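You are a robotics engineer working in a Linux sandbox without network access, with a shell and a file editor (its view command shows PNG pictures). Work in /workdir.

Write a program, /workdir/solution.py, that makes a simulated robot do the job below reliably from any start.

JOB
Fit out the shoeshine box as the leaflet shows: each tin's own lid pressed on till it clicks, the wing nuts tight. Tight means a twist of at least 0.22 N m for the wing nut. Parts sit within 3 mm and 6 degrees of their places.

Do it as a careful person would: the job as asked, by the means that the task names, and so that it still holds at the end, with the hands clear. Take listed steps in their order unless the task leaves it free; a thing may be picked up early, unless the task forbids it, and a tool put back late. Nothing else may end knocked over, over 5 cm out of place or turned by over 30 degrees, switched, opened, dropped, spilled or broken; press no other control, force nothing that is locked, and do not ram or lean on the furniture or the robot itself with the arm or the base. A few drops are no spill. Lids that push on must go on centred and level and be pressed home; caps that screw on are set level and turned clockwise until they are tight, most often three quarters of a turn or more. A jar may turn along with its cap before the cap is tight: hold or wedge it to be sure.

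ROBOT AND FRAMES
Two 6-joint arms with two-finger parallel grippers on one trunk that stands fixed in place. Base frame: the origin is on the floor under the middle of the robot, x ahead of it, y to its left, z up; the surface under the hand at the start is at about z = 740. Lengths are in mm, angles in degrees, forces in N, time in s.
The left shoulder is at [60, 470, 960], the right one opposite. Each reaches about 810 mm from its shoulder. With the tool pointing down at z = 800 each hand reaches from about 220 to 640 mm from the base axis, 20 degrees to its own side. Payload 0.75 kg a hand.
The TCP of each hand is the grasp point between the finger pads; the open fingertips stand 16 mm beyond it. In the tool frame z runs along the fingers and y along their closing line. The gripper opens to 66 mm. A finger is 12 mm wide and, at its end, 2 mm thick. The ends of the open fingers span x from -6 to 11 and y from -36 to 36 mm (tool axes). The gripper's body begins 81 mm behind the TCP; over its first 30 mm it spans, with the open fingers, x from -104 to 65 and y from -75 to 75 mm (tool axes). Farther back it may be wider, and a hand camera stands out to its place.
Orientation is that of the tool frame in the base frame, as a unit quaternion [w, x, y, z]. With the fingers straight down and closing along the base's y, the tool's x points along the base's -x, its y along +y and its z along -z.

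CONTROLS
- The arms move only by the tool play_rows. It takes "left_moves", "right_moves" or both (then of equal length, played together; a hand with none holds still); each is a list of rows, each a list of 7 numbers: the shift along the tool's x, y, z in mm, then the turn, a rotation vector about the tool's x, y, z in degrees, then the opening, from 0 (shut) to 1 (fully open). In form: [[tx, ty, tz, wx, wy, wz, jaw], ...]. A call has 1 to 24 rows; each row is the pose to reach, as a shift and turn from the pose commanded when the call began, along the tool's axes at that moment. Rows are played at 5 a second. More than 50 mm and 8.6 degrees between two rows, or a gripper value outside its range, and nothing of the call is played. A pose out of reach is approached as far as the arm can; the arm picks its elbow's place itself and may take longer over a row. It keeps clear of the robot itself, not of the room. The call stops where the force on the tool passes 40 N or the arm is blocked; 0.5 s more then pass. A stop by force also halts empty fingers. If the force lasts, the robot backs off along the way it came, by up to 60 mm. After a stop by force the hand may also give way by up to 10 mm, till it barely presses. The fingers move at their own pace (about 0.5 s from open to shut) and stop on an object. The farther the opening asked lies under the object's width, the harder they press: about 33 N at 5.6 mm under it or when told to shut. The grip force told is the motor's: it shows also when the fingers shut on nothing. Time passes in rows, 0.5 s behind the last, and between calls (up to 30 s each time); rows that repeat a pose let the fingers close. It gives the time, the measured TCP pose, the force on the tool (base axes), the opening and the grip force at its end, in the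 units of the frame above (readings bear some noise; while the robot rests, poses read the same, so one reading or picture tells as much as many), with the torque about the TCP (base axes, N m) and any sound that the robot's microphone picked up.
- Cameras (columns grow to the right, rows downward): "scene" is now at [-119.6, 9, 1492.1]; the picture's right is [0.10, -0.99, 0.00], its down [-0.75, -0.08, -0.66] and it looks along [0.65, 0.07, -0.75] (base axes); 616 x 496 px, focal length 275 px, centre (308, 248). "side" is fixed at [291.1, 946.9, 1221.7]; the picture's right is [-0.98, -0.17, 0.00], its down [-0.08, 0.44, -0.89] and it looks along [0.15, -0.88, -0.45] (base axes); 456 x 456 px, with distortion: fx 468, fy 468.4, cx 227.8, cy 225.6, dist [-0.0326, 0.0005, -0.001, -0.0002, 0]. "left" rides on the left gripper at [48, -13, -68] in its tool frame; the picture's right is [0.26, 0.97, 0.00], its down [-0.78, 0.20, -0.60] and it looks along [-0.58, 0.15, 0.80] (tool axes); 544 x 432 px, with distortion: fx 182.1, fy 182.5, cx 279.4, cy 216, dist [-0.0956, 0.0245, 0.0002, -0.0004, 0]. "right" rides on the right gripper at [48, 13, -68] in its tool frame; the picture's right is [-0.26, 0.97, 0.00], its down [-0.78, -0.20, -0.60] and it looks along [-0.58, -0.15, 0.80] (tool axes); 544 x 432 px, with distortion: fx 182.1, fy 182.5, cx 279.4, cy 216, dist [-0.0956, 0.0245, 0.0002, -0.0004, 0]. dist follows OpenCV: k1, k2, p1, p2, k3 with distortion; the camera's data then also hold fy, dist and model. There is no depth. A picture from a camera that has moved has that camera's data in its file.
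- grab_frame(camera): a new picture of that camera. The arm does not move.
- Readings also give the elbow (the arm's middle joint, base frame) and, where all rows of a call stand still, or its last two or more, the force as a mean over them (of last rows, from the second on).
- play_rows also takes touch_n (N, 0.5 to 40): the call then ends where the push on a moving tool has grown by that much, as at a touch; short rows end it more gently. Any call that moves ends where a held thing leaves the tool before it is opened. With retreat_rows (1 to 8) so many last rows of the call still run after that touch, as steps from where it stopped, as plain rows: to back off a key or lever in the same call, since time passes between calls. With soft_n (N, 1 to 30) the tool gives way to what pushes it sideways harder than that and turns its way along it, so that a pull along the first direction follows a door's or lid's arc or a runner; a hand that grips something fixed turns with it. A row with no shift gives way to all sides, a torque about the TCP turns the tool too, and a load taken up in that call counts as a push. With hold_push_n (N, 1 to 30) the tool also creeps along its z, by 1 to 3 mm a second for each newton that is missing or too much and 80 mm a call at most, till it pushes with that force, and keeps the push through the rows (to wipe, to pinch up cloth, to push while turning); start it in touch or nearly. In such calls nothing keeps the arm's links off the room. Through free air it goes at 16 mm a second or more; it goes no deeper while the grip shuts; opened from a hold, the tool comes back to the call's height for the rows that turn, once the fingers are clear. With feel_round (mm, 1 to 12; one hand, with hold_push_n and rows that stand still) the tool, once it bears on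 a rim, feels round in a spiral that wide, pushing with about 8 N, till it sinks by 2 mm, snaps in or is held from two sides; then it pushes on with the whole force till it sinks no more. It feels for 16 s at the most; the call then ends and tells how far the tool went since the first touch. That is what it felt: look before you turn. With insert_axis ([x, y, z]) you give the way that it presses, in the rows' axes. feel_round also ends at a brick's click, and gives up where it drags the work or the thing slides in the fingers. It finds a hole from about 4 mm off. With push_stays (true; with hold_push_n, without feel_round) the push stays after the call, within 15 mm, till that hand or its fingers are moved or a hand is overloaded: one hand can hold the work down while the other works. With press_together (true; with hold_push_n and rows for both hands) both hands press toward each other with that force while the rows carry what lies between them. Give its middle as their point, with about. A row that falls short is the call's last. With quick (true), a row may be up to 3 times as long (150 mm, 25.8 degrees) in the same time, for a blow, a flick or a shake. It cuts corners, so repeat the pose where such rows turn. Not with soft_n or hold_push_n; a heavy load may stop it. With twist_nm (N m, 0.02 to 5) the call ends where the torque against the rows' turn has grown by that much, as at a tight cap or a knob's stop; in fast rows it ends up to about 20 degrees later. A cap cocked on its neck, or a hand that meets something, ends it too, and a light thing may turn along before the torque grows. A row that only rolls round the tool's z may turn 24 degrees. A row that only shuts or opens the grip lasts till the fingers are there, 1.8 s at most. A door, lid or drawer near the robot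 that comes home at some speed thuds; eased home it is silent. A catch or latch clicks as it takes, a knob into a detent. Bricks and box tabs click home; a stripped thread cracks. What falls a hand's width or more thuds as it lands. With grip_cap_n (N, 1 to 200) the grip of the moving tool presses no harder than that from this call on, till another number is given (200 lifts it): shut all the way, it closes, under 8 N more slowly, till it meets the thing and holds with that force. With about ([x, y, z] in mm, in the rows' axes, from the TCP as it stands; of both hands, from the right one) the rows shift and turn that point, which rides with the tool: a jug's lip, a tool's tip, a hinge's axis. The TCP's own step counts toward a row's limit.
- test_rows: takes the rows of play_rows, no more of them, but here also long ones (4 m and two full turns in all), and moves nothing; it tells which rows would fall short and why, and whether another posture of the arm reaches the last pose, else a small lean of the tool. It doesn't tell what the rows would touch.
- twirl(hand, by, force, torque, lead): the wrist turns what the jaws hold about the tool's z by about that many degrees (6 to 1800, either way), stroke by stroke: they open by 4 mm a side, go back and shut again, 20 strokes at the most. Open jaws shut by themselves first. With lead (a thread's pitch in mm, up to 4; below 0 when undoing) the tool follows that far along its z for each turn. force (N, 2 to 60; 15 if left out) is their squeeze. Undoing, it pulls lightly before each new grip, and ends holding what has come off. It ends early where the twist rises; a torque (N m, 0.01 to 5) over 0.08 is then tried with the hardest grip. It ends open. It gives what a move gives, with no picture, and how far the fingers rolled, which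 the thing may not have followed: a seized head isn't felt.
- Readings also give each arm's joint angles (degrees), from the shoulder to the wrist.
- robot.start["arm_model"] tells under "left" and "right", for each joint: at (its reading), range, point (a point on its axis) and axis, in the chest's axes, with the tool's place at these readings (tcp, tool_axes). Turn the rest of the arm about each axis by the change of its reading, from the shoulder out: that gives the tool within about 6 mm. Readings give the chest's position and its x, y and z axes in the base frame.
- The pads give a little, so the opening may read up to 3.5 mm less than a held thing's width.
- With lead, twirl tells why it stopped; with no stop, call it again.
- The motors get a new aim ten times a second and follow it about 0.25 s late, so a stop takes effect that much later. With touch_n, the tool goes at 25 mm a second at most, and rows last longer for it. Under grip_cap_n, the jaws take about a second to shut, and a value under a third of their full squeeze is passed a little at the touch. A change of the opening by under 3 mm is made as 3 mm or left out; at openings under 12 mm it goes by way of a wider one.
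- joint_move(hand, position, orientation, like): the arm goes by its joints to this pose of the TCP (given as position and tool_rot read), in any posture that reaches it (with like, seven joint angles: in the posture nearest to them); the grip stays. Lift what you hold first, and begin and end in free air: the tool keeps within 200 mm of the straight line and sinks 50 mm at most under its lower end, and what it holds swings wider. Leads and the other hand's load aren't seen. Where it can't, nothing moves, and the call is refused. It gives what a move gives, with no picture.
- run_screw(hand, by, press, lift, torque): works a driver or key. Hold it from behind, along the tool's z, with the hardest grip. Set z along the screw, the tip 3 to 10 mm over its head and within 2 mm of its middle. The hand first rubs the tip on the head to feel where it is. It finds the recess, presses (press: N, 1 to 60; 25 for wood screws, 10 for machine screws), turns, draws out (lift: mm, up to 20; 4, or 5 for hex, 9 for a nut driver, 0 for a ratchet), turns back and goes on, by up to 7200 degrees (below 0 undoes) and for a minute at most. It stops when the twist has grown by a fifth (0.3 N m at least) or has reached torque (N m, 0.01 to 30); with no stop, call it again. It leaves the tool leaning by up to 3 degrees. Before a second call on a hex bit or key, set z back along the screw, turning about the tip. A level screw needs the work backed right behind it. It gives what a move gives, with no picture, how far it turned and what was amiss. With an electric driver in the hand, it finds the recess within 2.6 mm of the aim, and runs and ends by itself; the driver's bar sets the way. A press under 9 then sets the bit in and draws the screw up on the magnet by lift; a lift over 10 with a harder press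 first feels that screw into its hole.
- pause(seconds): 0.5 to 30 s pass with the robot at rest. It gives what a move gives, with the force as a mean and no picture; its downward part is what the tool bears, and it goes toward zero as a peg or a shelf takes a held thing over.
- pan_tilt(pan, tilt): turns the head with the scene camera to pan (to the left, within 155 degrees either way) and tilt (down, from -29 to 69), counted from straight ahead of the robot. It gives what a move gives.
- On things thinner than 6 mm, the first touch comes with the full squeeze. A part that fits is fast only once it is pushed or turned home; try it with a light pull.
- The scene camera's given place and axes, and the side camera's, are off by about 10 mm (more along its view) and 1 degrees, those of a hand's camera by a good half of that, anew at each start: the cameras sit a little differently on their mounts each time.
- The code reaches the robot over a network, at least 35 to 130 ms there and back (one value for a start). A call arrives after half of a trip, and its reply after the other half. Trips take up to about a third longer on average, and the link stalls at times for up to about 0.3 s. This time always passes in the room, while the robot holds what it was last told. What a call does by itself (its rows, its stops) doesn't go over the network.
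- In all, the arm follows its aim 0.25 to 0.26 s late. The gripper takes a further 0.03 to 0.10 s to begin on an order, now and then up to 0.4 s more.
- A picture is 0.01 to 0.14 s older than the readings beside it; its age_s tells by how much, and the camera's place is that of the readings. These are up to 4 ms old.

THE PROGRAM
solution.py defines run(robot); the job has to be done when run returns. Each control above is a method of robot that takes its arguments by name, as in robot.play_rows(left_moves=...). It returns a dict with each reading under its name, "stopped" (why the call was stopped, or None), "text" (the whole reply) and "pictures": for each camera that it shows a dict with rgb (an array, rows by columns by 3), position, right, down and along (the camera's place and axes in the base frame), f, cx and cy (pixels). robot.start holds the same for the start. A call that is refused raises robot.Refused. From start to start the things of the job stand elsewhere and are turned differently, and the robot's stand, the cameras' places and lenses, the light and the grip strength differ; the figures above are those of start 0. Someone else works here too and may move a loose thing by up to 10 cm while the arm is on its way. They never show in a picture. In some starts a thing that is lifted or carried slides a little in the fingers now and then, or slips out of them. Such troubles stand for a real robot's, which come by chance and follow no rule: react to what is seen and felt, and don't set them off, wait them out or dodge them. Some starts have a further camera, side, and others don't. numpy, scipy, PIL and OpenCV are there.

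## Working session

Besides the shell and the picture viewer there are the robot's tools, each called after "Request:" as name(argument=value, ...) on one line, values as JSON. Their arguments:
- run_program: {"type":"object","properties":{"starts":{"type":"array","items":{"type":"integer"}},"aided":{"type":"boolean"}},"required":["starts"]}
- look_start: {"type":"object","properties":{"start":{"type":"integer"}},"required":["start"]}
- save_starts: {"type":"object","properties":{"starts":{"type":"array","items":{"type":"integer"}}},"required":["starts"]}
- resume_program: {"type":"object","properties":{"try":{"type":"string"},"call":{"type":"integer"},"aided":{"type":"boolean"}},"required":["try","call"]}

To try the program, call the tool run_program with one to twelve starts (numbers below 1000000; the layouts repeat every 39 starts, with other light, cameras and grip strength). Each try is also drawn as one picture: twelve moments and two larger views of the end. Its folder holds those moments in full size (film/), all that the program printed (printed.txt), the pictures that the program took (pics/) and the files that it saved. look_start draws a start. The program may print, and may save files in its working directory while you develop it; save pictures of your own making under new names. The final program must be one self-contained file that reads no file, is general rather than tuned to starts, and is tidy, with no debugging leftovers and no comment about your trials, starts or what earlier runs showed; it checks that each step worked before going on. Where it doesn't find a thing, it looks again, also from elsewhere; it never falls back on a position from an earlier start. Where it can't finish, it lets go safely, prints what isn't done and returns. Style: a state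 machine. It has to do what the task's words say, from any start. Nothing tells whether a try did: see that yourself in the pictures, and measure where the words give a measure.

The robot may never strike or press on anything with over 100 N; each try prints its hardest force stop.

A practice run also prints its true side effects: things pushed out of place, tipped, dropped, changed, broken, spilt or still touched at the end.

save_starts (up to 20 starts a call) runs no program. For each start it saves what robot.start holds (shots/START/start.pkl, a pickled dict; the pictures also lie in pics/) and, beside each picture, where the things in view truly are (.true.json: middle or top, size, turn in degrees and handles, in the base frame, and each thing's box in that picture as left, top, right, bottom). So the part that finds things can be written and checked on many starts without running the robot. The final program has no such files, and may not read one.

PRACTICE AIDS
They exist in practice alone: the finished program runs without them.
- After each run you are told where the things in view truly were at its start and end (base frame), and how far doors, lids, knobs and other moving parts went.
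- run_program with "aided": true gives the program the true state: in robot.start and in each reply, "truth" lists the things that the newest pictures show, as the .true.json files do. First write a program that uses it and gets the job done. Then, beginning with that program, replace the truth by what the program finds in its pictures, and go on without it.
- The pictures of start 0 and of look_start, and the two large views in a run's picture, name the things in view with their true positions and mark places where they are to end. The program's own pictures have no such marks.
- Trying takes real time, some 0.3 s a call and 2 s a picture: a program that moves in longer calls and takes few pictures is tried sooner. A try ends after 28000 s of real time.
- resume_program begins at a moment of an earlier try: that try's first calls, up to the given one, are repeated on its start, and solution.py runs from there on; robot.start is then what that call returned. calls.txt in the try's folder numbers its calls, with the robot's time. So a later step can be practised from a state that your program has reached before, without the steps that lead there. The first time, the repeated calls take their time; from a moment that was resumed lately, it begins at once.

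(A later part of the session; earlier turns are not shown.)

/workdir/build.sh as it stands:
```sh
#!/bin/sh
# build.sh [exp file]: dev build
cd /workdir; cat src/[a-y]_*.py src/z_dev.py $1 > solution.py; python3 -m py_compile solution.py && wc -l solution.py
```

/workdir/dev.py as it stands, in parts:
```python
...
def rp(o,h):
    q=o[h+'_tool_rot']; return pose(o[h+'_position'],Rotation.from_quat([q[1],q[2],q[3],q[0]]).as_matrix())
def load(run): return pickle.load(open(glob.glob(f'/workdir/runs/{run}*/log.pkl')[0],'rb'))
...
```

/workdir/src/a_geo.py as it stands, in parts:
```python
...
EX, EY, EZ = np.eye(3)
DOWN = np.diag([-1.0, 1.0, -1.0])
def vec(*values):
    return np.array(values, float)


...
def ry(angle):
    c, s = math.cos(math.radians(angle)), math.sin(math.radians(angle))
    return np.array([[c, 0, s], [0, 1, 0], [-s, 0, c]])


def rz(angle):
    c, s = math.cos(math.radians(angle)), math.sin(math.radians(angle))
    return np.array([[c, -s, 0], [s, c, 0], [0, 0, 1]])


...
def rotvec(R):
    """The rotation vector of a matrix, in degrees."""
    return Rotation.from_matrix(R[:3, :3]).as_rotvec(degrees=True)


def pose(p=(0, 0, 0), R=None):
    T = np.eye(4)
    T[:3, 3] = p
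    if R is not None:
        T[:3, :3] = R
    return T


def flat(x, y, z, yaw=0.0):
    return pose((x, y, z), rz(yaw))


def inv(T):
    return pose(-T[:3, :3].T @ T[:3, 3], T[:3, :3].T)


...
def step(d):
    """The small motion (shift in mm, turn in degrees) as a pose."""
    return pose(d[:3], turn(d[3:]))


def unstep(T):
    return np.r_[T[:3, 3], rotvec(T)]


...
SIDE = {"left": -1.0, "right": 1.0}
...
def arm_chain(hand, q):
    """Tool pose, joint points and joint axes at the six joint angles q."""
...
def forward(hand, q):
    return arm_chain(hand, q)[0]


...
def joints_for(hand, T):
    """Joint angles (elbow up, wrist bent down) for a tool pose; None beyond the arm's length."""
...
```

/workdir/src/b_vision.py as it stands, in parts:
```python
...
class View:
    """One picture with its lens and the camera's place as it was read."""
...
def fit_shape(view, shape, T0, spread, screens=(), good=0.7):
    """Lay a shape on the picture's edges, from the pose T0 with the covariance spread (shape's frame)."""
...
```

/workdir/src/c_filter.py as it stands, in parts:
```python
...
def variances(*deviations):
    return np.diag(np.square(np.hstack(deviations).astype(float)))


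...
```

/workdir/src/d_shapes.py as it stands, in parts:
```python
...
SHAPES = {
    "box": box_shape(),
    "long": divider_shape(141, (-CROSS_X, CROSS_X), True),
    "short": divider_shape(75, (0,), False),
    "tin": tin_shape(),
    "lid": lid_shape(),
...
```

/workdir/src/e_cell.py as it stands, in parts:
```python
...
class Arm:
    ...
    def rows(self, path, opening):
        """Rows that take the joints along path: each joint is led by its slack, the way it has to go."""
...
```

Request:
run_program(starts=[0,41])

```text
start 0: the program ran to its end; ended at 70 s after 70 calls; force stops 0; side effects: none; picture: runs/010_start0/film.png
truly, at the start (base frame, mm): shoeshine box middle [513.0, -46.0, 815.0], turned -88.0 degrees; long divider middle [472.0, -276.0, 764.0], turned 15.0 degrees; short divider middle [482.0, -317.0, 764.0], turned 15.0 degrees; short divider middle [493.0, -358.0, 764.0], turned 15.0 degrees; small black polish tin middle [451.0, 471.0, 751.0], turned -126.0 degrees; small brown polish tin middle [297.0, 475.0, 751.0], turned 114.0 degrees; small neutral polish tin middle [361.0, 353.0, 751.0], turned -101.0 degrees; blue-capped bottle middle [574.0, 324.0, 784.0], turned -12.0 degrees; red-capped bottle middle [484.0, 281.0, 784.0], turned 180.0 degrees; round dauber middle [517.0, -557.0, 782.0], turned 79.0 degrees; round dauber middle [588.0, -537.0, 782.0], turned -123.0 degrees; footrest bar middle [301.0, -47.0, 748.0], turned 93.0 degrees; rubber-topped foot pad middle [395.0, -450.0, 760.0], turned 0.0 degrees; black tin lid middle [508.0, 177.0, 745.0], turned 87.0 degrees; brown tin lid middle [707.0, 187.0, 745.0], turned 31.0 degrees; neutral tin lid middle [410.0, 194.0, 745.0], turned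 -174.0 degrees
truly, at the end (base frame, mm): shoeshine box middle [513.0, -46.0, 815.0], turned -88.0 degrees; long divider middle [472.0, -276.0, 764.0], turned 15.0 degrees; short divider middle [482.0, -317.0, 764.0], turned 15.0 degrees; short divider middle [493.0, -358.0, 764.0], turned 15.0 degrees; small black polish tin middle [451.0, 471.0, 751.0], turned -126.0 degrees; small brown polish tin middle [297.0, 475.0, 751.0], turned 114.0 degrees; small neutral polish tin middle [361.0, 353.0, 751.0], turned -101.0 degrees; blue-capped bottle middle [574.0, 324.0, 784.0], turned -12.0 degrees; red-capped bottle middle [484.0, 281.0, 784.0], turned 180.0 degrees; round dauber middle [517.0, -557.0, 782.0], turned 79.0 degrees; round dauber middle [588.0, -537.0, 782.0], turned -123.0 degrees; footrest bar middle [301.0, -47.0, 748.0], turned 93.0 degrees; rubber-topped foot pad middle [395.0, -450.0, 760.0], turned 0.0 degrees; black tin lid middle [508.0, 177.0, 745.0], turned 87.0 degrees; brown tin lid middle [707.0, 187.0, 745.0], turned 31.0 degrees; neutral tin lid middle [410.0, 194.0, 745.0], turned -174.0 degrees
Traceback (most recent call last):
  File "solution.py", line 1038, in run
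    try: main(Rec(robot))
         ~~~~^^^^^^^^^^^^
  File "solution.py", line 1070, in main
    go({h:Q0[h]+rng.normal(size=6)*1.3 for h in H},n,hold)
    ~~^^^^^^^^^^^^^^^^^^^^^^^^^^^^^^^^^^^^^^^^^^^^^^^^^^^^
  File "solution.py", line 1059, in go
    return robot.play_rows(**mv)
           ~~~~~~~~~~~~~~~^^^^^^
  File "solution.py", line 1030, in g
    o = f(**k); LOG.append((n, k, _strip(o))); s.note(o)
Refused: row 1 steps farther than a row can; nothing moved
calls 70 real 34 cpu 0

start 41: the program ran to its end; ended at 72 s after 70 calls; force stops 0; side effects: none; picture: runs/010_start41/film.png
truly, at the start (base frame, mm): shoeshine box middle [565.0, -16.0, 815.0], turned 22.0 degrees; long divider middle [541.0, -222.0, 764.0], turned -15.0 degrees; short divider middle [530.0, -263.0, 764.0], turned -15.0 degrees; short divider middle [519.0, -304.0, 764.0], turned -15.0 degrees; small black polish tin middle [531.0, 248.0, 751.0], turned 82.0 degrees; small brown polish tin middle [562.0, 480.0, 751.0], turned 74.0 degrees; small neutral polish tin middle [427.0, 203.0, 751.0], turned 61.0 degrees; blue-capped bottle middle [650.0, 263.0, 784.0], turned 4.0 degrees; red-capped bottle middle [561.0, 177.0, 784.0], turned 162.0 degrees; round dauber middle [314.0, -341.0, 782.0], turned -179.0 degrees; round dauber middle [574.0, -516.0, 782.0], turned -54.0 degrees; footrest bar middle [326.0, 41.0, 748.0], turned -86.0 degrees; rubber-topped foot pad middle [462.0, -400.0, 760.0], turned 0.0 degrees; black tin lid middle [651.0, 367.0, 745.0], turned -112.0 degrees; brown tin lid middle [376.0, 363.0, 745.0], turned -66.0 degrees; neutral tin lid middle [443.0, 478.0, 745.0], turned -14.0 degrees
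truly, at the end (base frame, mm): shoeshine box middle [565.0, -16.0, 815.0], turned 22.0 degrees; long divider middle [541.0, -222.0, 764.0], turned -15.0 degrees; short divider middle [530.0, -263.0, 764.0], turned -15.0 degrees; short divider middle [519.0, -304.0, 764.0], turned -15.0 degrees; small black polish tin middle [531.0, 248.0, 751.0], turned 82.0 degrees; small brown polish tin middle [562.0, 480.0, 751.0], turned 74.0 degrees; small neutral polish tin middle [427.0, 203.0, 751.0], turned 61.0 degrees; blue-capped bottle middle [650.0, 263.0, 784.0], turned 4.0 degrees; red-capped bottle middle [561.0, 177.0, 784.0], turned 162.0 degrees; round dauber middle [314.0, -341.0, 782.0], turned -179.0 degrees; round dauber middle [574.0, -516.0, 782.0], turned -54.0 degrees; footrest bar middle [326.0, 41.0, 748.0], turned -86.0 degrees; rubber-topped foot pad middle [462.0, -400.0, 760.0], turned 0.0 degrees; black tin lid middle [651.0, 367.0, 745.0], turned -112.0 degrees; brown tin lid middle [376.0, 363.0, 745.0], turned -66.0 degrees; neutral tin lid middle [443.0, 478.0, 745.0], turned -14.0 degrees
Traceback (most recent call last):
  File "solution.py", line 1038, in run
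    try: main(Rec(robot))
         ~~~~^^^^^^^^^^^^
  File "solution.py", line 1070, in main
    go({h:Q0[h]+rng.normal(size=6)*1.3 for h in H},n,hold)
    ~~^^^^^^^^^^^^^^^^^^^^^^^^^^^^^^^^^^^^^^^^^^^^^^^^^^^^
  File "solution.py", line 1059, in go
    return robot.play_rows(**mv)
           ~~~~~~~~~~~~~~~^^^^^^
  File "solution.py", line 1030, in g
    o = f(**k); LOG.append((n, k, _strip(o))); s.note(o)
Refused: row 1 steps farther than a row can; nothing moved
calls 70 real 34 cpu 0
```

```bash
cd /workdir && cat > tmp/v2.py <<'E'
from dev import *
import sys
for run in ('010_start0','010_start41'):
  L=load(run)
  for h in ('left','right'):
    st=L[0][2]
    T=pose(rp(st,h)[:3,3]+6.5*EZ,DOWN); E=[];J=[];F=[]
    for i,(n,k,o) in enumerate(L):
        if n=='play_rows':
            T=T@step(np.array(k[h+'_moves'][-1][:6]))
        if n!='start':
            ja=np.array(o[h+'_joint angles'])[[0,1,3,4,5,6]]
            R=rp(o,h); E.append(np.r_[R[:3,3]-T[:3,3],rotvec(R[:3,:3]@T[:3,:3].T)]); J.append(joints_for(h,T)-ja); 
            R2=forward(h,ja); F.append(np.r_[R[:3,3]-R2[:3,3],rotvec(R[:3,:3]@R2[:3,:3].T)])
    E=np.array(E);J=np.array(J);F=np.array(F)
    print(run,h)
    for a,b in ((12,18),(27,36),(44,50)):
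        print(' cart',E[a:b].mean(0),E[a:b].std(0),' joint',J[a:b].mean(0),J[a:b].std(0))
    print(' pose-vs-ja',F.mean(0),F.std(0))
    if run=='010_start0' and h=='left': print(E[:7]); print(J[:7]); print(np.c_[E,J][26:37])
E
./py tmp/v2.py
```

```text
010_start0 left
 cart [ 1.45  0.58 -0.89  0.04 -0.09 -0.2 ] [0.52 0.77 0.79 0.17 0.2  0.12]  joint [ 0.22 -0.19  0.11 -0.06  0.05  0.49] [0.08 0.07 0.07 0.17 0.13 0.14]
 cart [ -5.25   1.22 -16.97   1.49   2.08  -0.31] [0.56 0.53 0.77 0.13 0.14 0.13]  joint [-0.2  -1.65 -0.45 -0.22 -0.48  0.25] [0.07 0.08 0.1  0.22 0.11 0.21]
 cart [ 1.4   0.58 -0.34  0.21 -0.22 -0.06] [0.35 0.32 0.19 0.1  0.08 0.1 ]  joint [ 0.05 -0.15  0.15  0.34 -0.03 -0.02] [0.04 0.07 0.07 0.13 0.07 0.12]
 pose-vs-ja [ 0.07 -0.07 -0.01 -0.02 -0.03  0.05] [0.24 0.25 0.31 0.06 0.06 0.06]
[[ -2.3    0.   -13.4    1.22   1.39  -0.15]
 [ -2.8    0.3  -13.3    1.19   1.25  -0.29]
 [ -2.8    0.4  -13.2    1.19   1.25  -0.29]
 [ -2.6    0.5  -13.3    1.19   1.25  -0.29]
 [ -2.7    0.7  -13.     1.19   1.25  -0.29]
 [ -2.5    0.8  -11.7    0.98   1.1   -0.19]
 [ -0.83   1.28  -8.98   0.82   0.84  -0.15]]
[[-0.23 -1.67  0.03  0.14 -0.25 -0.14]
 [-0.23 -1.47 -0.17  0.04 -0.15  0.06]
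 [-0.23 -1.47 -0.17  0.04 -0.15  0.06]
 [-0.13 -1.47 -0.17  0.04 -0.15  0.16]
 [-0.13 -1.37 -0.27  0.04 -0.05  0.16]
 [-0.13 -1.17 -0.37  0.04 -0.05  0.16]
 [ 0.07 -0.97 -0.17 -0.06  0.05  0.36]]
[[ -5.43   0.76 -16.02   1.14   1.78  -0.38  -0.23  -1.57  -0.67  -0.36   0.05   0.36]
 [ -5.04   1.34 -16.09   1.34   2.17  -0.28  -0.03  -1.67  -0.27  -0.56  -0.55   0.56]
 [ -5.83   1.18 -16.78   1.66   2.09  -0.5   -0.23  -1.67  -0.47  -0.16  -0.55   0.26]
 [ -5.8    1.5  -17.5    1.72   2.17  -0.37  -0.23  -1.77  -0.37  -0.16  -0.65   0.16]
 [ -4.05   1.89 -15.54   1.5    1.72  -0.07  -0.23  -1.47  -0.37   0.24  -0.35  -0.24]
 [ -4.99   2.06 -17.71   1.5    2.04  -0.35  -0.13  -1.67  -0.57  -0.16  -0.35   0.36]
 [ -6.     1.09 -17.7    1.54   2.11  -0.27  -0.23  -1.67  -0.57  -0.16  -0.55   0.16]
 [ -5.1    0.8  -16.31   1.32   2.13  -0.27  -0.23  -1.57  -0.37  -0.36  -0.55   0.26]
 [ -5.37   0.19 -17.45   1.35   2.2   -0.19  -0.23  -1.67  -0.47  -0.46  -0.35   0.26]
 [ -5.03   0.95 -17.61   1.5    2.04  -0.46  -0.23  -1.67  -0.57  -0.26  -0.45   0.46]
 [ -1.57   1.69 -13.65   1.12   1.29   0.2    0.07  -1.37  -0.27   0.14  -0.05  -0.14]]
010_start0 right
 cart [ 1.72 -0.51 -1.57  0.02 -0.18  0.08] [0.61 0.36 0.49 0.14 0.21 0.11]  joint [ 0.18 -0.24  0.01 -0.02  0.32  0.41] [0.07 0.05 0.07 0.24 0.09 0.08]
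 cart [ -5.51  -1.87 -19.11  -1.69   2.12   0.32] [0.56 0.44 0.51 0.06 0.1  0.09]  joint [-0.21 -1.8  -0.66 -0.08 -0.29  0.19] [0.06 0.05 0.1  0.13 0.11 0.23]
 cart [ 1.13 -1.03 -1.59 -0.06 -0.1   0.13] [0.42 0.21 0.5  0.15 0.1  0.09]  joint [ 0.2  -0.17 -0.07 -0.06  0.2   0.44] [0.05 0.06 0.08 0.15 0.1  0.11]
 pose-vs-ja [ 0.06  0.03 -0.03  0.03 -0.02 -0.05] [0.22 0.23 0.29 0.06 0.06 0.07]
010_start41 left
 cart [ 1.67  0.18 -0.24 -0.03 -0.24 -0.31] [0.65 0.53 0.43 0.08 0.07 0.14]  joint [ 0.17 -0.12  0.11 -0.06  0.12  0.61] [0.1  0.05 0.18 0.1  0.11 0.13]
 cart [ -3.91   1.19 -16.22   1.39   1.94  -0.22] [0.55 0.54 0.53 0.1  0.15 0.18]  joint [-0.12 -1.71 -0.24 -0.21 -0.48  0.25] [0.07 0.11 0.12 0.14 0.14 0.21]
 cart [ 1.86  0.23  0.27  0.02 -0.22 -0.39] [0.48 0.32 0.21 0.11 0.09 0.11]  joint [ 0.22 -0.14  0.25 -0.09  0.    0.78] [0.08 0.05 0.07 0.18 0.05 0.17]
 pose-vs-ja [ 0.05 -0.07  0.02 -0.05 -0.03  0.06] [0.25 0.27 0.32 0.05 0.07 0.06]
010_start41 right
 cart [ 1.43 -0.3  -1.16 -0.09 -0.28  0.4 ] [0.06 0.47 0.34 0.05 0.13 0.15]  joint [ 0.08 -0.24  0.06  0.14  0.2   0.49] [0.07 0.07 0.07 0.06 0.1  0.11]
 cart [ -5.17  -2.06 -18.11  -1.47   2.06   0.38] [0.6  0.64 0.63 0.12 0.18 0.08]  joint [-0.08 -1.67 -0.69 -0.37 -0.24  0.54] [0.07 0.09 0.1  0.14 0.17 0.14]
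 cart [ 0.23 -0.98 -1.84 -0.15  0.18  0.1 ] [0.36 0.36 0.52 0.15 0.05 0.06]  joint [ 0.15 -0.24  0.01 -0.14 -0.07  0.39] [0.07 0.07 0.11 0.2  0.17 0.14]
 pose-vs-ja [ 0.03  0.1   0.03  0.05 -0.02 -0.04] [0.2  0.28 0.28 0.06 0.06 0.06]
```

```bash
cd /workdir && ls runs/009_start0/pics | grep png | tr '\n' ' '; cat >> dev.py <<'E'
def pic(path):
    d=json.load(open(path+'.json')); d['rgb']=cv2.imread(path+'.png')[:,:,::-1]; return View(d)
E
cat > tmp/v3.py <<'E'
from dev import *
B=flat(513,-46,740,-88)
fs=sorted(glob.glob('runs/009_start0/pics/*_left.png'))[7:22]
T=None; A=[];R=[]
for f in fs:
    v=pic(f[:-4])
    if T is None: T0=inv(v.read)@B; sp=variances([10]*3,[3]*3)
    else: T0=inv(v.read)@last@T; sp=variances([2]*3,[.5]*3)
    fit=fit_shape(v,SHAPES['box'],T0,sp); fit=fit_shape(v,SHAPES['box'],fit.T,variances([2]*3,[.5]*3)); T=fit.T; last=v.read
    M=pose((0,0,68))@pose((0,0,0)) 
    A.append(inv(T)); R.append(v.read); print(f[-12:],'%.2f'%fit.score,np.sqrt(np.diag(np.linalg.inv(fit.information))))
for k in range(1,len(A)):
    a=unstep(inv(A[k-1])@A[k]); r=unstep(inv(R[k-1])@R[k]); print('true',a,'read',r,'diff',a-r)
E
./py tmp/v3.py
```

```text
000_left.png 000_right.png 000_scene.png 000_side.png 003_left.png 005_left.png 008_left.png 010_left.png 013_left.png 015_left.png 020_right.png 022_right.png 025_right.png 027_right.png 030_right.png 032_right.png 036_left.png 038_left.png 041_left.png 043_left.png 045_left.png 047_left.png 049_left.png 051_left.png 054_left.png 056_left.png 058_left.png 060_left.png 062_left.png 064_left.png 067_left.png 075_left.png 077_left.png 079_left.png 081_left.png 084_left.png 086_left.png 088_left.png 090_left.png 092_left.png 094_left.png 097_left.png 099_left.png 101_left.png 103_left.png 105_left.png 115_right.png 117_right.png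 120_right.png 122_right.png 124_right.png 126_right.png 128_right.png 130_right.png 133_right.png 135_right.png 137_right.png 139_right.png 141_right.png 143_right.png 146_right.png 154_right.png 156_right.png 158_right.png 160_right.png 163_right.png 165_right.png 167_right.png 169_right.png 171_right.png 173_right.png 175_right.png 178_right.png 180_right.png 182_right.png 184_right.png 036_left.png 0.78 [0.12 0.13 0.18 0.09 0.06 0.04]
038_left.png 0.75 [0.12 0.12 0.17 0.09 0.06 0.04]
041_left.png 0.80 [0.11 0.12 0.17 0.09 0.06 0.04]
043_left.png 0.77 [0.12 0.13 0.18 0.09 0.06 0.04]
045_left.png 0.77 [0.12 0.12 0.17 0.09 0.06 0.04]
047_left.png 0.77 [0.12 0.12 0.17 0.09 0.06 0.04]
049_left.png 0.77 [0.12 0.13 0.18 0.09 0.06 0.04]
051_left.png 0.78 [0.12 0.13 0.18 0.09 0.06 0.04]
054_left.png 0.77 [0.12 0.13 0.18 0.09 0.06 0.04]
056_left.png 0.77 [0.13 0.13 0.19 0.09 0.07 0.05]
058_left.png 0.77 [0.12 0.13 0.18 0.09 0.06 0.04]
060_left.png 0.78 [0.12 0.13 0.18 0.09 0.06 0.04]
062_left.png 0.78 [0.12 0.13 0.18 0.09 0.06 0.04]
064_left.png 0.79 [0.12 0.13 0.18 0.09 0.06 0.04]
067_left.png 0.78 [0.12 0.13 0.18 0.09 0.06 0.04]
true [ 5.74 -1.03  2.4  -0.99  0.85  0.52] read [ 7.26 -0.87 -0.41 -0.74  1.2   0.52] diff [-1.52 -0.16  2.81 -0.25 -0.34 -0.01]
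true [-4.7   3.95 -4.5  -0.06 -0.92 -0.29] read [-6.47  4.01 -4.06 -0.06 -1.12 -0.28] diff [ 1.77 -0.06 -0.43  0.    0.2  -0.  ]
true [ 2.14 -1.12  0.49 -0.19  0.01  0.56] read [ 3.69 -2.81  0.76 -0.19  0.2   0.62] diff [-1.55  1.69 -0.28  0.01 -0.19 -0.06]
true [ 0.19 -0.19  0.51  0.29  0.14 -0.37] read [-0.44  0.93  0.75  0.37  0.09 -0.44] diff [ 0.63 -1.12 -0.24 -0.08  0.05  0.07]
true [-0.    0.04  0.37  0.17 -0.08 -0.23] read [ 0.02 -0.06 -0.12  0.08 -0.14 -0.26] diff [-0.02  0.1   0.49  0.1   0.07  0.03]
true [ 0.71  0.34 -2.4  -0.18  0.12 -0.04] read [ 0.47 -0.15 -2.5  -0.18  0.12  0.03] diff [ 0.23  0.49  0.1  -0.    0.   -0.06]
true [ 0.05  0.11 -0.55 -0.22 -0.22  0.16] read [ 0.2   0.72 -0.58 -0.21 -0.18  0.13] diff [-0.16 -0.61  0.03 -0.01 -0.05  0.03]
true [-0.18 -0.09 -0.29  0.25  0.27  0.15] read [ 0.07 -0.23  0.21  0.33  0.23  0.16] diff [-0.26  0.14 -0.49 -0.08  0.03 -0.01]
true [-0.55 -0.39 -1.22 -0.08 -0.08 -0.44] read [-1.2   0.04 -1.56 -0.28 -0.09 -0.49] diff [ 0.66 -0.44  0.35  0.2   0.01  0.05]
true [ 1.04  0.71  0.98 -0.02  0.04  0.27] read [ 1.91 -0.06  1.68  0.1   0.08  0.37] diff [-0.87  0.77 -0.7  -0.12 -0.04 -0.11]
true [-1.17 -0.53 -0.1   0.06 -0.2   0.15] read [-1.96 -0.21 -0.91  0.03 -0.28  0.05] diff [ 0.79 -0.32  0.8   0.03  0.08  0.1 ]
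true [ 0.58  0.55 -1.08 -0.14 -0.04 -0.23] read [ 1.35  0.97 -0.86 -0.19  0.09 -0.25] diff [-0.77 -0.42 -0.22  0.05 -0.13  0.02]
true [-0.63  0.49  0.62  0.08  0.22  0.12] read [-1.48  0.    0.58  0.13  0.    0.34] diff [ 0.85  0.49  0.04 -0.05  0.22 -0.21]
true [-0.32  0.26  0.21  0.03  0.06 -0.12] read [ 0.65  0.46  0.18 -0.06  0.21 -0.29] diff [-0.97 -0.2   0.03  0.09 -0.15  0.17]
```

```bash
cd /workdir && cat > exp/e5.py <<'E'
def rp(o,h):
    q=o[h+'_tool_rot']; return pose(o[h+'_position'],Rotation.from_quat([q[1],q[2],q[3],q[0]]).as_matrix())
def main(robot):
    H=('left','right')
    C={h:pose(rp(robot.start,h)[:3,3]+6.5*EZ,DOWN) for h in H}
    def go(Q,n,hold=0,**k2):
        mv={}
        for h in H:
            q0=joints_for(h,C[h]); rows=[]
            for k in list(range(1,n+1))+[n]*hold:
                rows.append(np.r_[unstep(inv(C[h])@forward(h,q0+(Q[h]-q0)*k/n)),1].tolist())
            mv[h+'_moves']=rows; C[h]=C[h]@step(np.array(rows[-1][:6]))
        return robot.play_rows(**mv,**k2)
    Q0={h:joints_for(h,pose((420,-SIDE[h]*170,930),rz(45*SIDE[h])@ry(-25)@DOWN)) for h in H}
    go({h:Q0[h]+3 for h in H},12); go(Q0,3)
    d=0
    for s,n,hold,k2 in [(-0.005,1,0,{}),(-0.03,1,0,{}),(-0.08,1,0,{}),(-0.2,1,0,{}),(-0.2,8,0,{}),(-0.2,1,3,{}),(-0.2,1,0,dict(touch_n=30)),(-0.7,1,0,{})]:
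        for k in range(10):
            d+=s; go({h:Q0[h]+d for h in H},n,hold,**k2)
E
./build.sh exp/e5.py
cat > tmp/v2.py <<'E'
from dev import *
import sys
L=load(sys.argv[1])
for h in ('left','right'):
    st=L[0][2]
    T=pose(rp(st,h)[:3,3]+6.5*EZ,DOWN); E=[];J=[];F=[]
    for i,(n,k,o) in enumerate(L):
        if n=='play_rows':
            T=T@step(np.array(k[h+'_moves'][-1][:6]))
            ja=np.array(o[h+'_joint angles'])[[0,1,3,4,5,6]]
            R=rp(o,h); E.append(np.r_[R[:3,3]-T[:3,3],rotvec(R[:3,:3]@T[:3,:3].T)]); J.append(joints_for(h,T)-ja); 
    E=np.array(E);J=np.array(J)
    for a in range(2,82,10):
        b=a+10
        print(' cart',E[a:b].mean(0),E[a:b].std(0),np.diff(E[a:b],axis=0).std(0)/1.41,' joint',J[a:b].mean(0))
    if h=='left': print(E[:32])
E
```

```text
1065 solution.py
```

Request:
run_program(starts=[0])

```text
start 0: the program ran to its end; ended at 87 s after 82 calls; force stops 0; side effects: none; picture: runs/011_start0/film.png
truly, at the start (base frame, mm): shoeshine box middle [513.0, -46.0, 815.0], turned -88.0 degrees; long divider middle [472.0, -276.0, 764.0], turned 15.0 degrees; short divider middle [482.0, -317.0, 764.0], turned 15.0 degrees; short divider middle [493.0, -358.0, 764.0], turned 15.0 degrees; small black polish tin middle [451.0, 471.0, 751.0], turned -126.0 degrees; small brown polish tin middle [297.0, 475.0, 751.0], turned 114.0 degrees; small neutral polish tin middle [361.0, 353.0, 751.0], turned -101.0 degrees; blue-capped bottle middle [574.0, 324.0, 784.0], turned -12.0 degrees; red-capped bottle middle [484.0, 281.0, 784.0], turned 180.0 degrees; round dauber middle [517.0, -557.0, 782.0], turned 79.0 degrees; round dauber middle [588.0, -537.0, 782.0], turned -123.0 degrees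; footrest bar middle [301.0, -47.0, 748.0], turned 93.0 degrees; rubber-topped foot pad middle [395.0, -450.0, 760.0], turned 0.0 degrees; black tin lid middle [508.0, 177.0, 745.0], turned 87.0 degrees; brown tin lid middle [707.0, 187.0, 745.0], turned 31.0 degrees; neutral tin lid middle [410.0, 194.0, 745.0], turned -174.0 degrees
truly, at the end (base frame, mm): shoeshine box middle [513.0, -46.0, 815.0], turned -88.0 degrees; long divider middle [472.0, -276.0, 764.0], turned 15.0 degrees; short divider middle [482.0, -317.0, 764.0], turned 15.0 degrees; short divider middle [493.0, -358.0, 764.0], turned 15.0 degrees; small black polish tin middle [451.0, 471.0, 751.0], turned -126.0 degrees; small brown polish tin middle [297.0, 475.0, 751.0], turned 114.0 degrees; small neutral polish tin middle [361.0, 353.0, 751.0], turned -101.0 degrees; blue-capped bottle middle [574.0, 324.0, 784.0], turned -12.0 degrees; red-capped bottle middle [484.0, 281.0, 784.0], turned 180.0 degrees; round dauber middle [517.0, -557.0, 782.0], turned 79.0 degrees; round dauber middle [588.0, -537.0, 782.0], turned -123.0 degrees; footrest bar middle [301.0, -47.0, 748.0], turned 93.0 degrees; rubber-topped foot pad middle [395.0, -450.0, 760.0], turned 0.0 degrees; black tin lid middle [508.0, 177.0, 745.0], turned 87.0 degrees; brown tin lid middle [707.0, 187.0, 745.0], turned 31.0 degrees; neutral tin lid middle [410.0, 194.0, 745.0], turned -174.0 degrees
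calls 83 real 44 cpu 0
```

```bash
cd /workdir && ./py tmp/v2.py 011
```

```text
 cart [ -5.03   1.98 -15.72   1.25   1.99  -0.09] [0.65 0.41 0.95 0.12 0.13 0.02] [0.21 0.07 0.13 0.05 0.06 0.01]  joint [-0.1  -1.46 -0.56 -0.28 -0.38  0.11]
 cart [ -4.23   1.05 -14.65   1.35   1.74  -0.22] [0.42 0.37 0.38 0.05 0.1  0.08] [0.38 0.17 0.32 0.04 0.1  0.08]  joint [-0.2  -1.48 -0.29 -0.01 -0.48  0.02]
 cart [ -4.43   1.35 -16.08   1.24   1.94  -0.28] [0.32 0.71 0.77 0.14 0.19 0.14] [0.39 0.43 0.66 0.11 0.15 0.12]  joint [-0.08 -1.53 -0.47 -0.39 -0.37  0.41]
 cart [ -4.39   1.14 -17.42   1.32   2.1   -0.33] [0.62 0.29 0.85 0.09 0.21 0.12] [0.52 0.28 0.59 0.1  0.22 0.12]  joint [-0.08 -1.53 -0.58 -0.45 -0.42  0.49]
 cart [ -2.37  -0.21 -17.01   1.18   1.9   -0.31] [0.73 0.39 1.01 0.19 0.23 0.1 ] [0.69 0.4  1.2  0.2  0.27 0.1 ]  joint [-0.1  -1.56 -0.39 -0.31 -0.34  0.42]
 cart [ -1.76  -0.42 -19.07   1.3    2.2   -0.24] [0.7  0.68 0.93 0.16 0.12 0.16] [0.72 0.77 0.71 0.16 0.14 0.15]  joint [-0.09 -1.59 -0.51 -0.29 -0.5   0.34]
 cart [ -0.49  -1.01 -20.52   1.23   2.34  -0.23] [0.8  0.51 0.66 0.14 0.14 0.15] [0.46 0.51 0.7  0.17 0.15 0.17]  joint [-0.03 -1.64 -0.61 -0.51 -0.42  0.55]
 cart [  2.3   -2.9  -21.4    1.01   2.56  -0.19] [1.56 0.66 0.48 0.24 0.08 0.11] [0.44 0.4  0.45 0.21 0.08 0.1 ]  joint [-0.14 -1.52 -0.68 -0.41 -0.58  0.3 ]
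[[ -2.66   0.79  -9.68   0.94   1.08  -0.15]
 [ -6.4    2.6  -17.9    1.41   2.21  -0.05]
 [ -6.17   2.49 -17.38   1.41   2.2   -0.09]
 [ -6.04   2.38 -17.06   1.42   2.22  -0.09]
 [ -5.31   2.46 -16.33   1.33   2.03  -0.07]
 [ -5.18   2.35 -16.11   1.34   2.04  -0.07]
 [ -5.35   2.14 -15.89   1.34   2.06  -0.07]
 [ -4.61   1.83 -15.37   1.15   1.89  -0.11]
 [ -4.58   1.71 -15.15   1.15   1.91  -0.11]
 [ -4.45   1.6  -14.83   1.16   1.92  -0.11]
 [ -4.32   1.49 -14.6    1.12   1.83  -0.1 ]
 [ -4.29   1.38 -14.48   1.12   1.85  -0.1 ]
 [ -4.2    1.8  -14.75   1.29   1.64  -0.12]
 [ -4.42   1.72 -14.93   1.37   1.81  -0.27]
 [ -3.93   1.05 -13.9    1.29   1.71  -0.14]
 [ -4.24   0.97 -14.17   1.32   1.81  -0.13]
 [ -4.55   0.79 -14.34   1.34   1.9   -0.12]
 [ -4.37   0.81 -14.72   1.42   1.71  -0.32]
 [ -4.68   0.63 -14.99   1.45   1.81  -0.31]
 [ -4.79   0.85 -15.16   1.4    1.81  -0.19]
 [ -3.4    0.97 -14.64   1.31   1.56  -0.3 ]
 [ -3.71   0.89 -14.91   1.34   1.66  -0.29]
 [ -4.4    1.07 -15.69   1.4    1.92  -0.27]
 [ -4.19   1.15 -15.66   1.28   1.87  -0.49]
 [ -4.57   1.52 -16.54   1.27   2.03  -0.35]
 [ -4.15   0.29 -14.32   1.02   1.52  -0.35]
 [ -5.13   0.05 -15.41   0.93   1.72  -0.35]
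 [ -4.4    1.21 -16.4    1.26   1.9   -0.  ]
 [ -4.77   1.77 -16.49   1.31   2.04  -0.07]
 [ -4.04   2.12 -16.49   1.3    2.06  -0.18]
 [ -4.11   2.17 -16.79   1.31   2.07  -0.39]
 [ -4.57   2.11 -16.99   1.3    2.22  -0.3 ]]
 cart [ -4.94  -2.11 -17.26  -1.44   1.98   0.29] [0.47 0.25 0.95 0.1  0.12 0.09] [0.1  0.13 0.12 0.04 0.04 0.03]  joint [-0.12 -1.66 -0.56 -0.18 -0.29  0.33]
 cart [ -3.94  -1.27 -15.76  -1.2    1.7    0.39] [0.44 0.28 0.54 0.09 0.16 0.05] [0.25 0.17 0.19 0.05 0.09 0.04]  joint [-0.07 -1.54 -0.51 -0.33 -0.1   0.56]
 cart [ -4.42  -2.18 -18.18  -1.42   1.97   0.23] [0.5  0.52 0.62 0.09 0.14 0.15] [0.44 0.36 0.58 0.07 0.13 0.1 ]  joint [-0.06 -1.66 -0.71 -0.22 -0.12  0.33]
 cart [ -4.62  -1.72 -19.49  -1.44   2.13   0.39] [0.61 0.39 0.74 0.12 0.16 0.07] [0.48 0.26 0.58 0.11 0.13 0.07]  joint [-0.05 -1.61 -0.83 -0.39 -0.17  0.58]
 cart [ -2.7   -0.43 -19.25  -1.27   2.06   0.33] [0.56 0.53 0.69 0.1  0.17 0.17] [0.55 0.33 0.71 0.12 0.22 0.2 ]  joint [-0.04 -1.65 -0.69 -0.48 -0.13  0.61]
 cart [ -2.23   0.28 -20.93  -1.31   2.2    0.33] [0.58 0.76 0.88 0.15 0.16 0.14] [0.62 0.64 0.7  0.13 0.14 0.1 ]  joint [-0.08 -1.59 -0.84 -0.4  -0.17  0.51]
 cart [ -1.01   1.02 -21.55  -1.24   2.33   0.32] [0.51 0.56 0.93 0.11 0.15 0.12] [0.39 0.57 0.78 0.11 0.16 0.09]  joint [-0.05 -1.58 -0.85 -0.53 -0.23  0.61]
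 cart [  1.92   2.89 -23.02  -1.07   2.51   0.25] [1.88 0.86 0.28 0.18 0.07 0.12] [0.19 0.35 0.35 0.19 0.08 0.15]  joint [-0.13 -1.45 -1.07 -0.43 -0.19  0.38]
```

```bash
cd /workdir && cat > exp/e5.py <<'E'
def rp(o,h):
    q=o[h+'_tool_rot']; return pose(o[h+'_position'],Rotation.from_quat([q[1],q[2],q[3],q[0]]).as_matrix())
def main(robot):
    H=('left',)
    C={h:pose(rp(robot.start,h)[:3,3]+6.5*EZ,DOWN) for h in H}
    def go(Q,n,hold=0,**k2):
        mv={}
        for h in H:
            q0=joints_for(h,C[h]); rows=[]
            for k in list(range(1,n+1))+[n]*hold:
                rows.append(np.r_[unstep(inv(C[h])@forward(h,q0+(Q[h]-q0)*k/n)),1].tolist())
            mv[h+'_moves']=rows; C[h]=C[h]@step(np.array(rows[-1][:6]))
        return robot.play_rows(**mv,**k2)
    Q0={h:joints_for(h,pose((470,0,870),rz(45*SIDE[h])@ry(-25)@DOWN)) for h in H}
    sg=vec(1,-1,1,1,-1,1)
    go({h:Q0[h]-3*sg for h in H},20); go(Q0,3)
    d=0
    for s in [0.15]*14+[-0.15]*24:
        d+=s; go({h:Q0[h]+d*sg for h in H},1); robot.grab_frame(camera='left')
E
./build.sh exp/e5.py
cat > tmp/v3.py <<'E'
from dev import *
B=flat(513,-46,740,-88)
L=load(sys.argv[1]); h='left'
fs=sorted(glob.glob('runs/%s*/pics/*_left.png'%sys.argv[1]))[1:]
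C=pose(rp(L[0][2],h)[:3,3]+6.5*EZ,DOWN); Cs=[]; Rs=[]; Js=[]
for n,k,o in L:
    if n=='play_rows': C=C@step(np.array(k[h+'_moves'][-1][:6])); last=rp(o,h); ja=np.array(o[h+'_joint angles'])[[0,1,3,4,5,6]]
    if n=='grab_frame': Cs.append(C); Rs.append(last); Js.append(ja)
T=None; A=[];P=[]
M=np.mean([unstep(inv(R)@pic(f[:-4]).read) for R,f in zip(Rs,fs)],0); print(M); M=step(M)
MM=M@step(vec(-3.95,5,9.64,-.41,.31,-.33))
for f in fs:
    v=pic(f[:-4])
    if T is None: T0=inv(v.read)@B; sp=variances([10]*3,[3]*3)
    else: T0=inv(v.read)@last@T; sp=variances([2]*3,[.5]*3)
    fit=fit_shape(v,SHAPES['box'],T0,sp); fit=fit_shape(v,SHAPES['box'],fit.T,variances([2]*3,[.5]*3)); T=fit.T; last=v.read
    A.append(B@inv(T)@inv(MM)); P.append(v.read@inv(M))
print(fit.score,np.sqrt(np.diag(np.linalg.inv(fit.information))))
def d(a,b): return np.r_[a[:3,3]-b[:3,3],rotvec(a[:3,:3]@b[:3,:3].T)]
AC=np.array([d(a,c) for a,c in zip(A,Cs)]); AR=np.array([d(a,c) for a,c in zip(A,Rs)]); RC=np.array([d(a,c) for a,c in zip(Rs,Cs)]); AP=np.array([d(a,c) for a,c in zip(A,P)]); PR=np.array([d(a,c) for a,c in zip(P,Rs)])
for nm,X in (('true-cmd',AC),('true-read',AR),('true-pic',AP),('read-cmd',RC),('pic-read',PR)):
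    print(nm,[ (X[s].mean(0),X[s].std(0)) for s in (slice(2,14),slice(26,38))])
print(np.c_[AP,np.array([joints_for(h,a)-joints_for(h,p) for a,p in zip(A,P)])])
E
```

```text
1065 solution.py
```

Request:
run_program(starts=[0])

```text
start 0: the program ran to its end; ended at 38 s after 78 calls; force stops 0; side effects: none; picture: runs/012_start0/film.png
truly, at the start (base frame, mm): shoeshine box middle [513.0, -46.0, 815.0], turned -88.0 degrees; long divider middle [472.0, -276.0, 764.0], turned 15.0 degrees; short divider middle [482.0, -317.0, 764.0], turned 15.0 degrees; short divider middle [493.0, -358.0, 764.0], turned 15.0 degrees; small black polish tin middle [451.0, 471.0, 751.0], turned -126.0 degrees; small brown polish tin middle [297.0, 475.0, 751.0], turned 114.0 degrees; small neutral polish tin middle [361.0, 353.0, 751.0], turned -101.0 degrees; blue-capped bottle middle [574.0, 324.0, 784.0], turned -12.0 degrees; red-capped bottle middle [484.0, 281.0, 784.0], turned 180.0 degrees; round dauber middle [517.0, -557.0, 782.0], turned 79.0 degrees; round dauber middle [588.0, -537.0, 782.0], turned -123.0 degrees; footrest bar middle [301.0, -47.0, 748.0], turned 93.0 degrees; rubber-topped foot pad middle [395.0, -450.0, 760.0], turned 0.0 degrees; black tin lid middle [508.0, 177.0, 745.0], turned 87.0 degrees; brown tin lid middle [707.0, 187.0, 745.0], turned 31.0 degrees; neutral tin lid middle [410.0, 194.0, 745.0], turned -174.0 degrees
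truly, at the end (base frame, mm): shoeshine box middle [513.0, -46.0, 815.0], turned -88.0 degrees; long divider middle [472.0, -276.0, 764.0], turned 15.0 degrees; short divider middle [482.0, -317.0, 764.0], turned 15.0 degrees; short divider middle [493.0, -358.0, 764.0], turned 15.0 degrees; small black polish tin middle [451.0, 471.0, 751.0], turned -126.0 degrees; small brown polish tin middle [297.0, 475.0, 751.0], turned 114.0 degrees; small neutral polish tin middle [361.0, 353.0, 751.0], turned -101.0 degrees; blue-capped bottle middle [574.0, 324.0, 784.0], turned -12.0 degrees; red-capped bottle middle [484.0, 281.0, 784.0], turned 180.0 degrees; round dauber middle [517.0, -557.0, 782.0], turned 79.0 degrees; round dauber middle [588.0, -537.0, 782.0], turned -123.0 degrees; footrest bar middle [301.0, -47.0, 748.0], turned 93.0 degrees; rubber-topped foot pad middle [395.0, -450.0, 760.0], turned 0.0 degrees; black tin lid middle [508.0, 177.0, 745.0], turned 87.0 degrees; brown tin lid middle [707.0, 187.0, 745.0], turned 31.0 degrees; neutral tin lid middle [410.0, 194.0, 745.0], turned -174.0 degrees
calls 79 real 32 cpu 1
```

```bash
cd /workdir && ./py tmp/v3.py 012
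```

```text
[ 47.94 -12.42 -68.71 -31.19 -24.03  72.45]
0.7268846073720063 [0.04 0.05 0.06 0.06 0.04 0.03]
true-cmd [(array([  1.48,  10.43, -23.61,  -0.06,   5.58,   5.26]), array([0.5 , 0.29, 0.34, 0.07, 0.09, 0.17])), (array([-2.03,  6.53, -6.95, -1.66,  4.58,  5.3 ]), array([0.51, 0.2 , 0.53, 0.1 , 0.2 , 0.12]))]
true-read [(array([ 2.96,  6.65,  0.78, -2.03,  4.04,  5.47]), array([0.2 , 0.2 , 0.19, 0.06, 0.08, 0.11])), (array([ 2.45,  6.19,  0.35, -2.19,  3.83,  5.49]), array([0.19, 0.18, 0.19, 0.05, 0.11, 0.06]))]
true-pic [(array([ 3.04,  6.7 ,  0.73, -2.  ,  4.06,  5.47]), array([0.32, 0.25, 0.22, 0.07, 0.09, 0.13])), (array([ 2.37,  6.11,  0.45, -2.22,  3.84,  5.47]), array([0.22, 0.19, 0.12, 0.05, 0.1 , 0.06]))]
read-cmd [(array([ -1.48,   3.77, -24.39,   2.05,   1.45,  -0.11]), array([0.52, 0.41, 0.34, 0.08, 0.06, 0.18])), (array([-4.48,  0.34, -7.3 ,  0.57,  0.73, -0.15]), array([0.51, 0.21, 0.55, 0.1 , 0.11, 0.12]))]
pic-read [(array([-0.09, -0.05,  0.04, -0.03, -0.02, -0.  ]), array([0.21, 0.17, 0.13, 0.05, 0.05, 0.06])), (array([ 0.07,  0.08, -0.1 ,  0.03, -0.01,  0.02]), array([0.17, 0.12, 0.18, 0.05, 0.04, 0.05]))]
[[ 2.69  6.43  0.3  -2.18  3.8   5.52 -1.36 -0.13 -0.08  3.17  1.12  3.42]
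 [ 2.57  6.51  0.61 -2.12  3.86  5.48 -1.36 -0.15 -0.11  3.2   1.23  3.36]
 [ 2.57  6.75  0.31 -2.    3.95  5.47 -1.37 -0.09 -0.2   3.19  1.39  3.34]
 [ 3.11  6.66  0.9  -2.13  3.95  5.51 -1.42 -0.12 -0.23  3.28  1.34  3.31]
 [ 3.91  7.41  0.68 -1.93  3.88  5.85 -1.42 -0.09 -0.26  2.87  1.41  3.83]
 [ 2.91  6.47  1.1  -2.1   4.13  5.45 -1.43 -0.1  -0.31  3.43  1.48  3.21]
 [ 3.03  6.62  1.03 -2.08  4.13  5.49 -1.44 -0.11 -0.28  3.39  1.47  3.27]
 [ 2.85  6.31  0.95 -1.98  4.09  5.36 -1.38 -0.06 -0.36  3.3   1.52  3.21]
 [ 2.88  6.73  0.65 -2.03  4.13  5.42 -1.42 -0.14 -0.15  3.35  1.36  3.23]
 [ 3.29  6.57  0.58 -2.04  4.1   5.49 -1.42 -0.07 -0.27  3.3   1.38  3.32]
 [ 3.26  6.64  0.71 -1.9   3.95  5.4  -1.36 -0.1  -0.22  3.04  1.36  3.39]
 [ 2.74  6.62  0.7  -1.89  4.18  5.33 -1.38 -0.1  -0.27  3.29  1.54  3.21]
 [ 2.98  6.78  0.44 -1.95  4.08  5.4  -1.38 -0.16 -0.06  3.18  1.27  3.35]
 [ 2.99  6.83  0.76 -2.01  4.13  5.45 -1.4  -0.22 -0.    3.26  1.23  3.35]
 [ 2.66  6.52  0.68 -2.01  4.09  5.39 -1.35 -0.22  0.03  3.22  1.17  3.35]
 [ 2.69  6.45  0.65 -2.    4.12  5.4  -1.35 -0.19 -0.03  3.24  1.22  3.37]
 [ 2.82  6.    0.87 -2.14  4.01  5.41 -1.35 -0.19 -0.03  3.27  1.07  3.34]
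 [ 2.75  6.02  0.88 -1.96  4.08  5.44 -1.32 -0.08 -0.3   3.17  1.43  3.44]
 [ 2.73  6.61  0.86 -2.05  4.09  5.39 -1.39 -0.21 -0.03  3.3   1.24  3.28]
 [ 2.65  6.4   0.53 -2.07  4.07  5.4  -1.37 -0.16 -0.07  3.29  1.22  3.3 ]
 [ 2.59  6.22  0.91 -2.06  4.16  5.38 -1.37 -0.11 -0.26  3.35  1.44  3.28]
 [ 2.48  6.2   0.66 -2.09  4.15  5.35 -1.37 -0.11 -0.21  3.38  1.37  3.24]
 [ 2.82  6.23  0.75 -2.14  4.11  5.4  -1.39 -0.09 -0.25  3.36  1.36  3.28]
 [ 2.61  6.31  0.81 -2.15  4.12  5.36 -1.39 -0.12 -0.22  3.39  1.37  3.23]
 [ 2.49  6.26  0.82 -2.13  4.05  5.36 -1.36 -0.13 -0.19  3.28  1.34  3.32]
 [ 2.47  6.13  0.66 -2.16  4.02  5.34 -1.34 -0.11 -0.2   3.26  1.31  3.33]
 [ 2.6   6.54  0.71 -2.25  4.02  5.37 -1.4  -0.19 -0.07  3.36  1.2   3.26]
 [ 2.38  6.05  0.41 -2.17  3.98  5.37 -1.32 -0.07 -0.23  3.22  1.3   3.39]
 [ 2.37  6.26  0.6  -2.22  3.88  5.42 -1.33 -0.17 -0.08  3.17  1.16  3.44]
 [ 2.5   6.05  0.33 -2.21  3.91  5.41 -1.33 -0.06 -0.25  3.19  1.27  3.42]
 [ 2.73  6.4   0.36 -2.24  3.87  5.45 -1.37 -0.09 -0.19  3.2   1.22  3.41]
 [ 2.27  6.    0.44 -2.17  3.86  5.47 -1.28 -0.06 -0.29  3.08  1.35  3.55]
 [ 2.55  6.05  0.53 -2.21  3.83  5.51 -1.31 -0.03 -0.35  3.11  1.36  3.53]
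 [ 2.45  5.96  0.47 -2.25  3.78  5.48 -1.3  -0.06 -0.29  3.11  1.28  3.51]
 [ 2.44  6.16  0.5  -2.22  3.74  5.53 -1.3  -0.08 -0.26  3.06  1.29  3.55]
 [ 1.95  6.    0.43 -2.35  3.75  5.55 -1.29 -0.16 -0.08  3.16  1.11  3.57]
 [ 2.24  5.93  0.39 -2.19  3.73  5.53 -1.27 -0.01 -0.38  3.03  1.39  3.59]
 [ 1.99  5.94  0.24 -2.21  3.71  5.53 -1.25 -0.04 -0.29  3.01  1.32  3.62]]
```

```bash
cd /workdir && cat > tmp/v4.py <<'E'
from dev import *
from scipy.optimize import least_squares
runs=['006','008_start40','008_start41','008_start42','008_start43','008_start44','008_start45','008_start46','010_start0','010_start41','011','012']
D=[]
for r in runs:
    L=load(r)
    for h in ('left','right'):
        T=np.eye(4); pq=joints_for(h,rp(L[0][2],h)); seq=[]
        for n,k,o in L[1:]:
            if n=='play_rows' and h+'_moves' in k:
                if o['stopped']: break
                rows=k[h+'_moves']; prev=T@step(np.array(rows[-2][:6])) if len(rows)>1 else T
                T=T@step(np.array(rows[-1][:6])); q=joints_for(h,rp(o,h)); seq.append((T.copy(),q,q-pq,len(rows))); pq=q
        if seq: D.append((r,h,rp(L[0][2],h),seq))
    del L
pickle.dump(D,open('tmp/slack.pkl','wb'))
X=[]
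for r,h,R0,seq in D:
    C0=pose(R0[:3,3]+6.5*EZ,DOWN)
    for T,q,dq,n in seq:
        c=joints_for(h,C0@T)
        if c is None or np.abs(c-q).max()>4: continue
        tool,p,ax=arm_chain(h,q)
        hand=p[3]+tool[:3,2]*100
        lever=lambda j,x: -np.cross(x-p[j],EZ)@ax[j]
        X.append((r,h,c-q,dq,[lever(1,p[2]),lever(1,p[3]),lever(1,hand),lever(2,p[3]),lever(2,hand),lever(3,hand),lever(4,hand)],n))
print(len(X))
S=np.array([x[2] for x in X]); DQ=np.array([x[3] for x in X]); LV=np.array([x[4] for x in X])/100; big=np.array([x[0][:3] in('006','008') for x in X])
for j,g in enumerate([[],[0,2],[4],[5],[6],[]]):
  for nm,m0 in (('big',big),('small',~big)):
    m=(np.abs(DQ[:,j])>(1.0 if nm=='big' else 0.12))&m0; s=np.sign(DQ[m,j])
    A=np.column_stack([np.ones(m.sum()),s]+[LV[m,i] for i in g]+([s*np.abs(LV[m,g[-1]])] if g else []))
    if nm=='small': A=A[:,:2]
    w=np.ones(m.sum())
    for it in range(8):
        b=np.linalg.lstsq(A*w[:,None],S[m,j]*w,rcond=None)[0]; e=S[m,j]-A@b; w=1/np.sqrt(1+(e/0.2)**2)
    print(j,nm,m.sum(),b,'mad %.2f'%(1.48*np.median(np.abs(e))),LV[m][:,g].mean(0),LV[m][:,g].std(0))
for st in range(0,39,6):
    s=pickle.load(open(f'shots/{st}/start.pkl','rb'))
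    print([unstep(inv(rp(s,h))@View(s['pictures'][h]).read) for h in ('left','right')])
E
./py tmp/v4.py
```

```text
727
0 big 191 [-0.06  0.08] mad 0.18 [] []
0 small 301 [0.01 0.1 ] mad 0.10 [] []
1 big 195 [-0.09 -0.11 -0.12 -0.16  0.18] mad 0.21 [0.99 3.99] [1.07 1.15]
1 small 243 [-0.88  0.7 ] mad 0.11 [1.2  4.41] [0.42 0.39]
2 big 194 [-0.36  0.88  0.02 -0.17] mad 0.34 [3.02] [0.25]
2 small 276 [-0.31  0.33] mad 0.22 [3.18] [0.27]
3 big 29 [ -0.06   0.3   12.12 -11.16] mad 0.42 [-0.01] [0.01]
3 small 320 [-0.16  0.03] mad 0.27 [-0.02] [0.04]
4 big 191 [ 0.19  0.17 -0.76 -0.07] mad 0.29 [0.19] [0.23]
4 small 304 [-0.08  0.15] mad 0.25 [0.45] [0.15]
5 big 191 [0.22 0.27] mad 0.28 [] []
5 small 347 [ 0.33 -0.07] mad 0.32 [] []
[array([ 48.29, -12.13, -68.79, -31.15, -23.98,  72.45]), array([ 47.29,  12.91, -67.86, -25.67, -33.44, 100.76])]
[array([ 48.  , -12.13, -68.29, -31.2 , -23.95,  72.43]), array([ 47.37,  13.04, -67.94, -25.63, -33.42, 100.77])]
[array([ 48.03, -12.93, -68.51, -31.  , -23.88,  72.38]), array([ 47.99,  12.81, -67.86, -25.57, -33.34, 100.72])]
[array([ 47.72, -12.13, -68.6 , -31.07, -23.82,  72.52]), array([ 47.4 ,  13.04, -67.73, -25.52, -33.22, 100.83])]
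[array([ 47.72, -12.85, -68.14, -31.25, -24.02,  72.37]), array([ 47.57,  12.56, -68.28, -25.77, -33.37, 100.82])]
[array([ 47.48, -12.17, -68.27, -31.17, -23.81,  72.5 ]), array([ 47.09,  12.67, -68.18, -25.61, -33.19, 100.8 ])]
[array([ 48.2 , -12.03, -68.49, -31.16, -23.84,  72.5 ]), array([ 47.53,  13.1 , -68.26, -25.58, -33.25, 100.87])]
```

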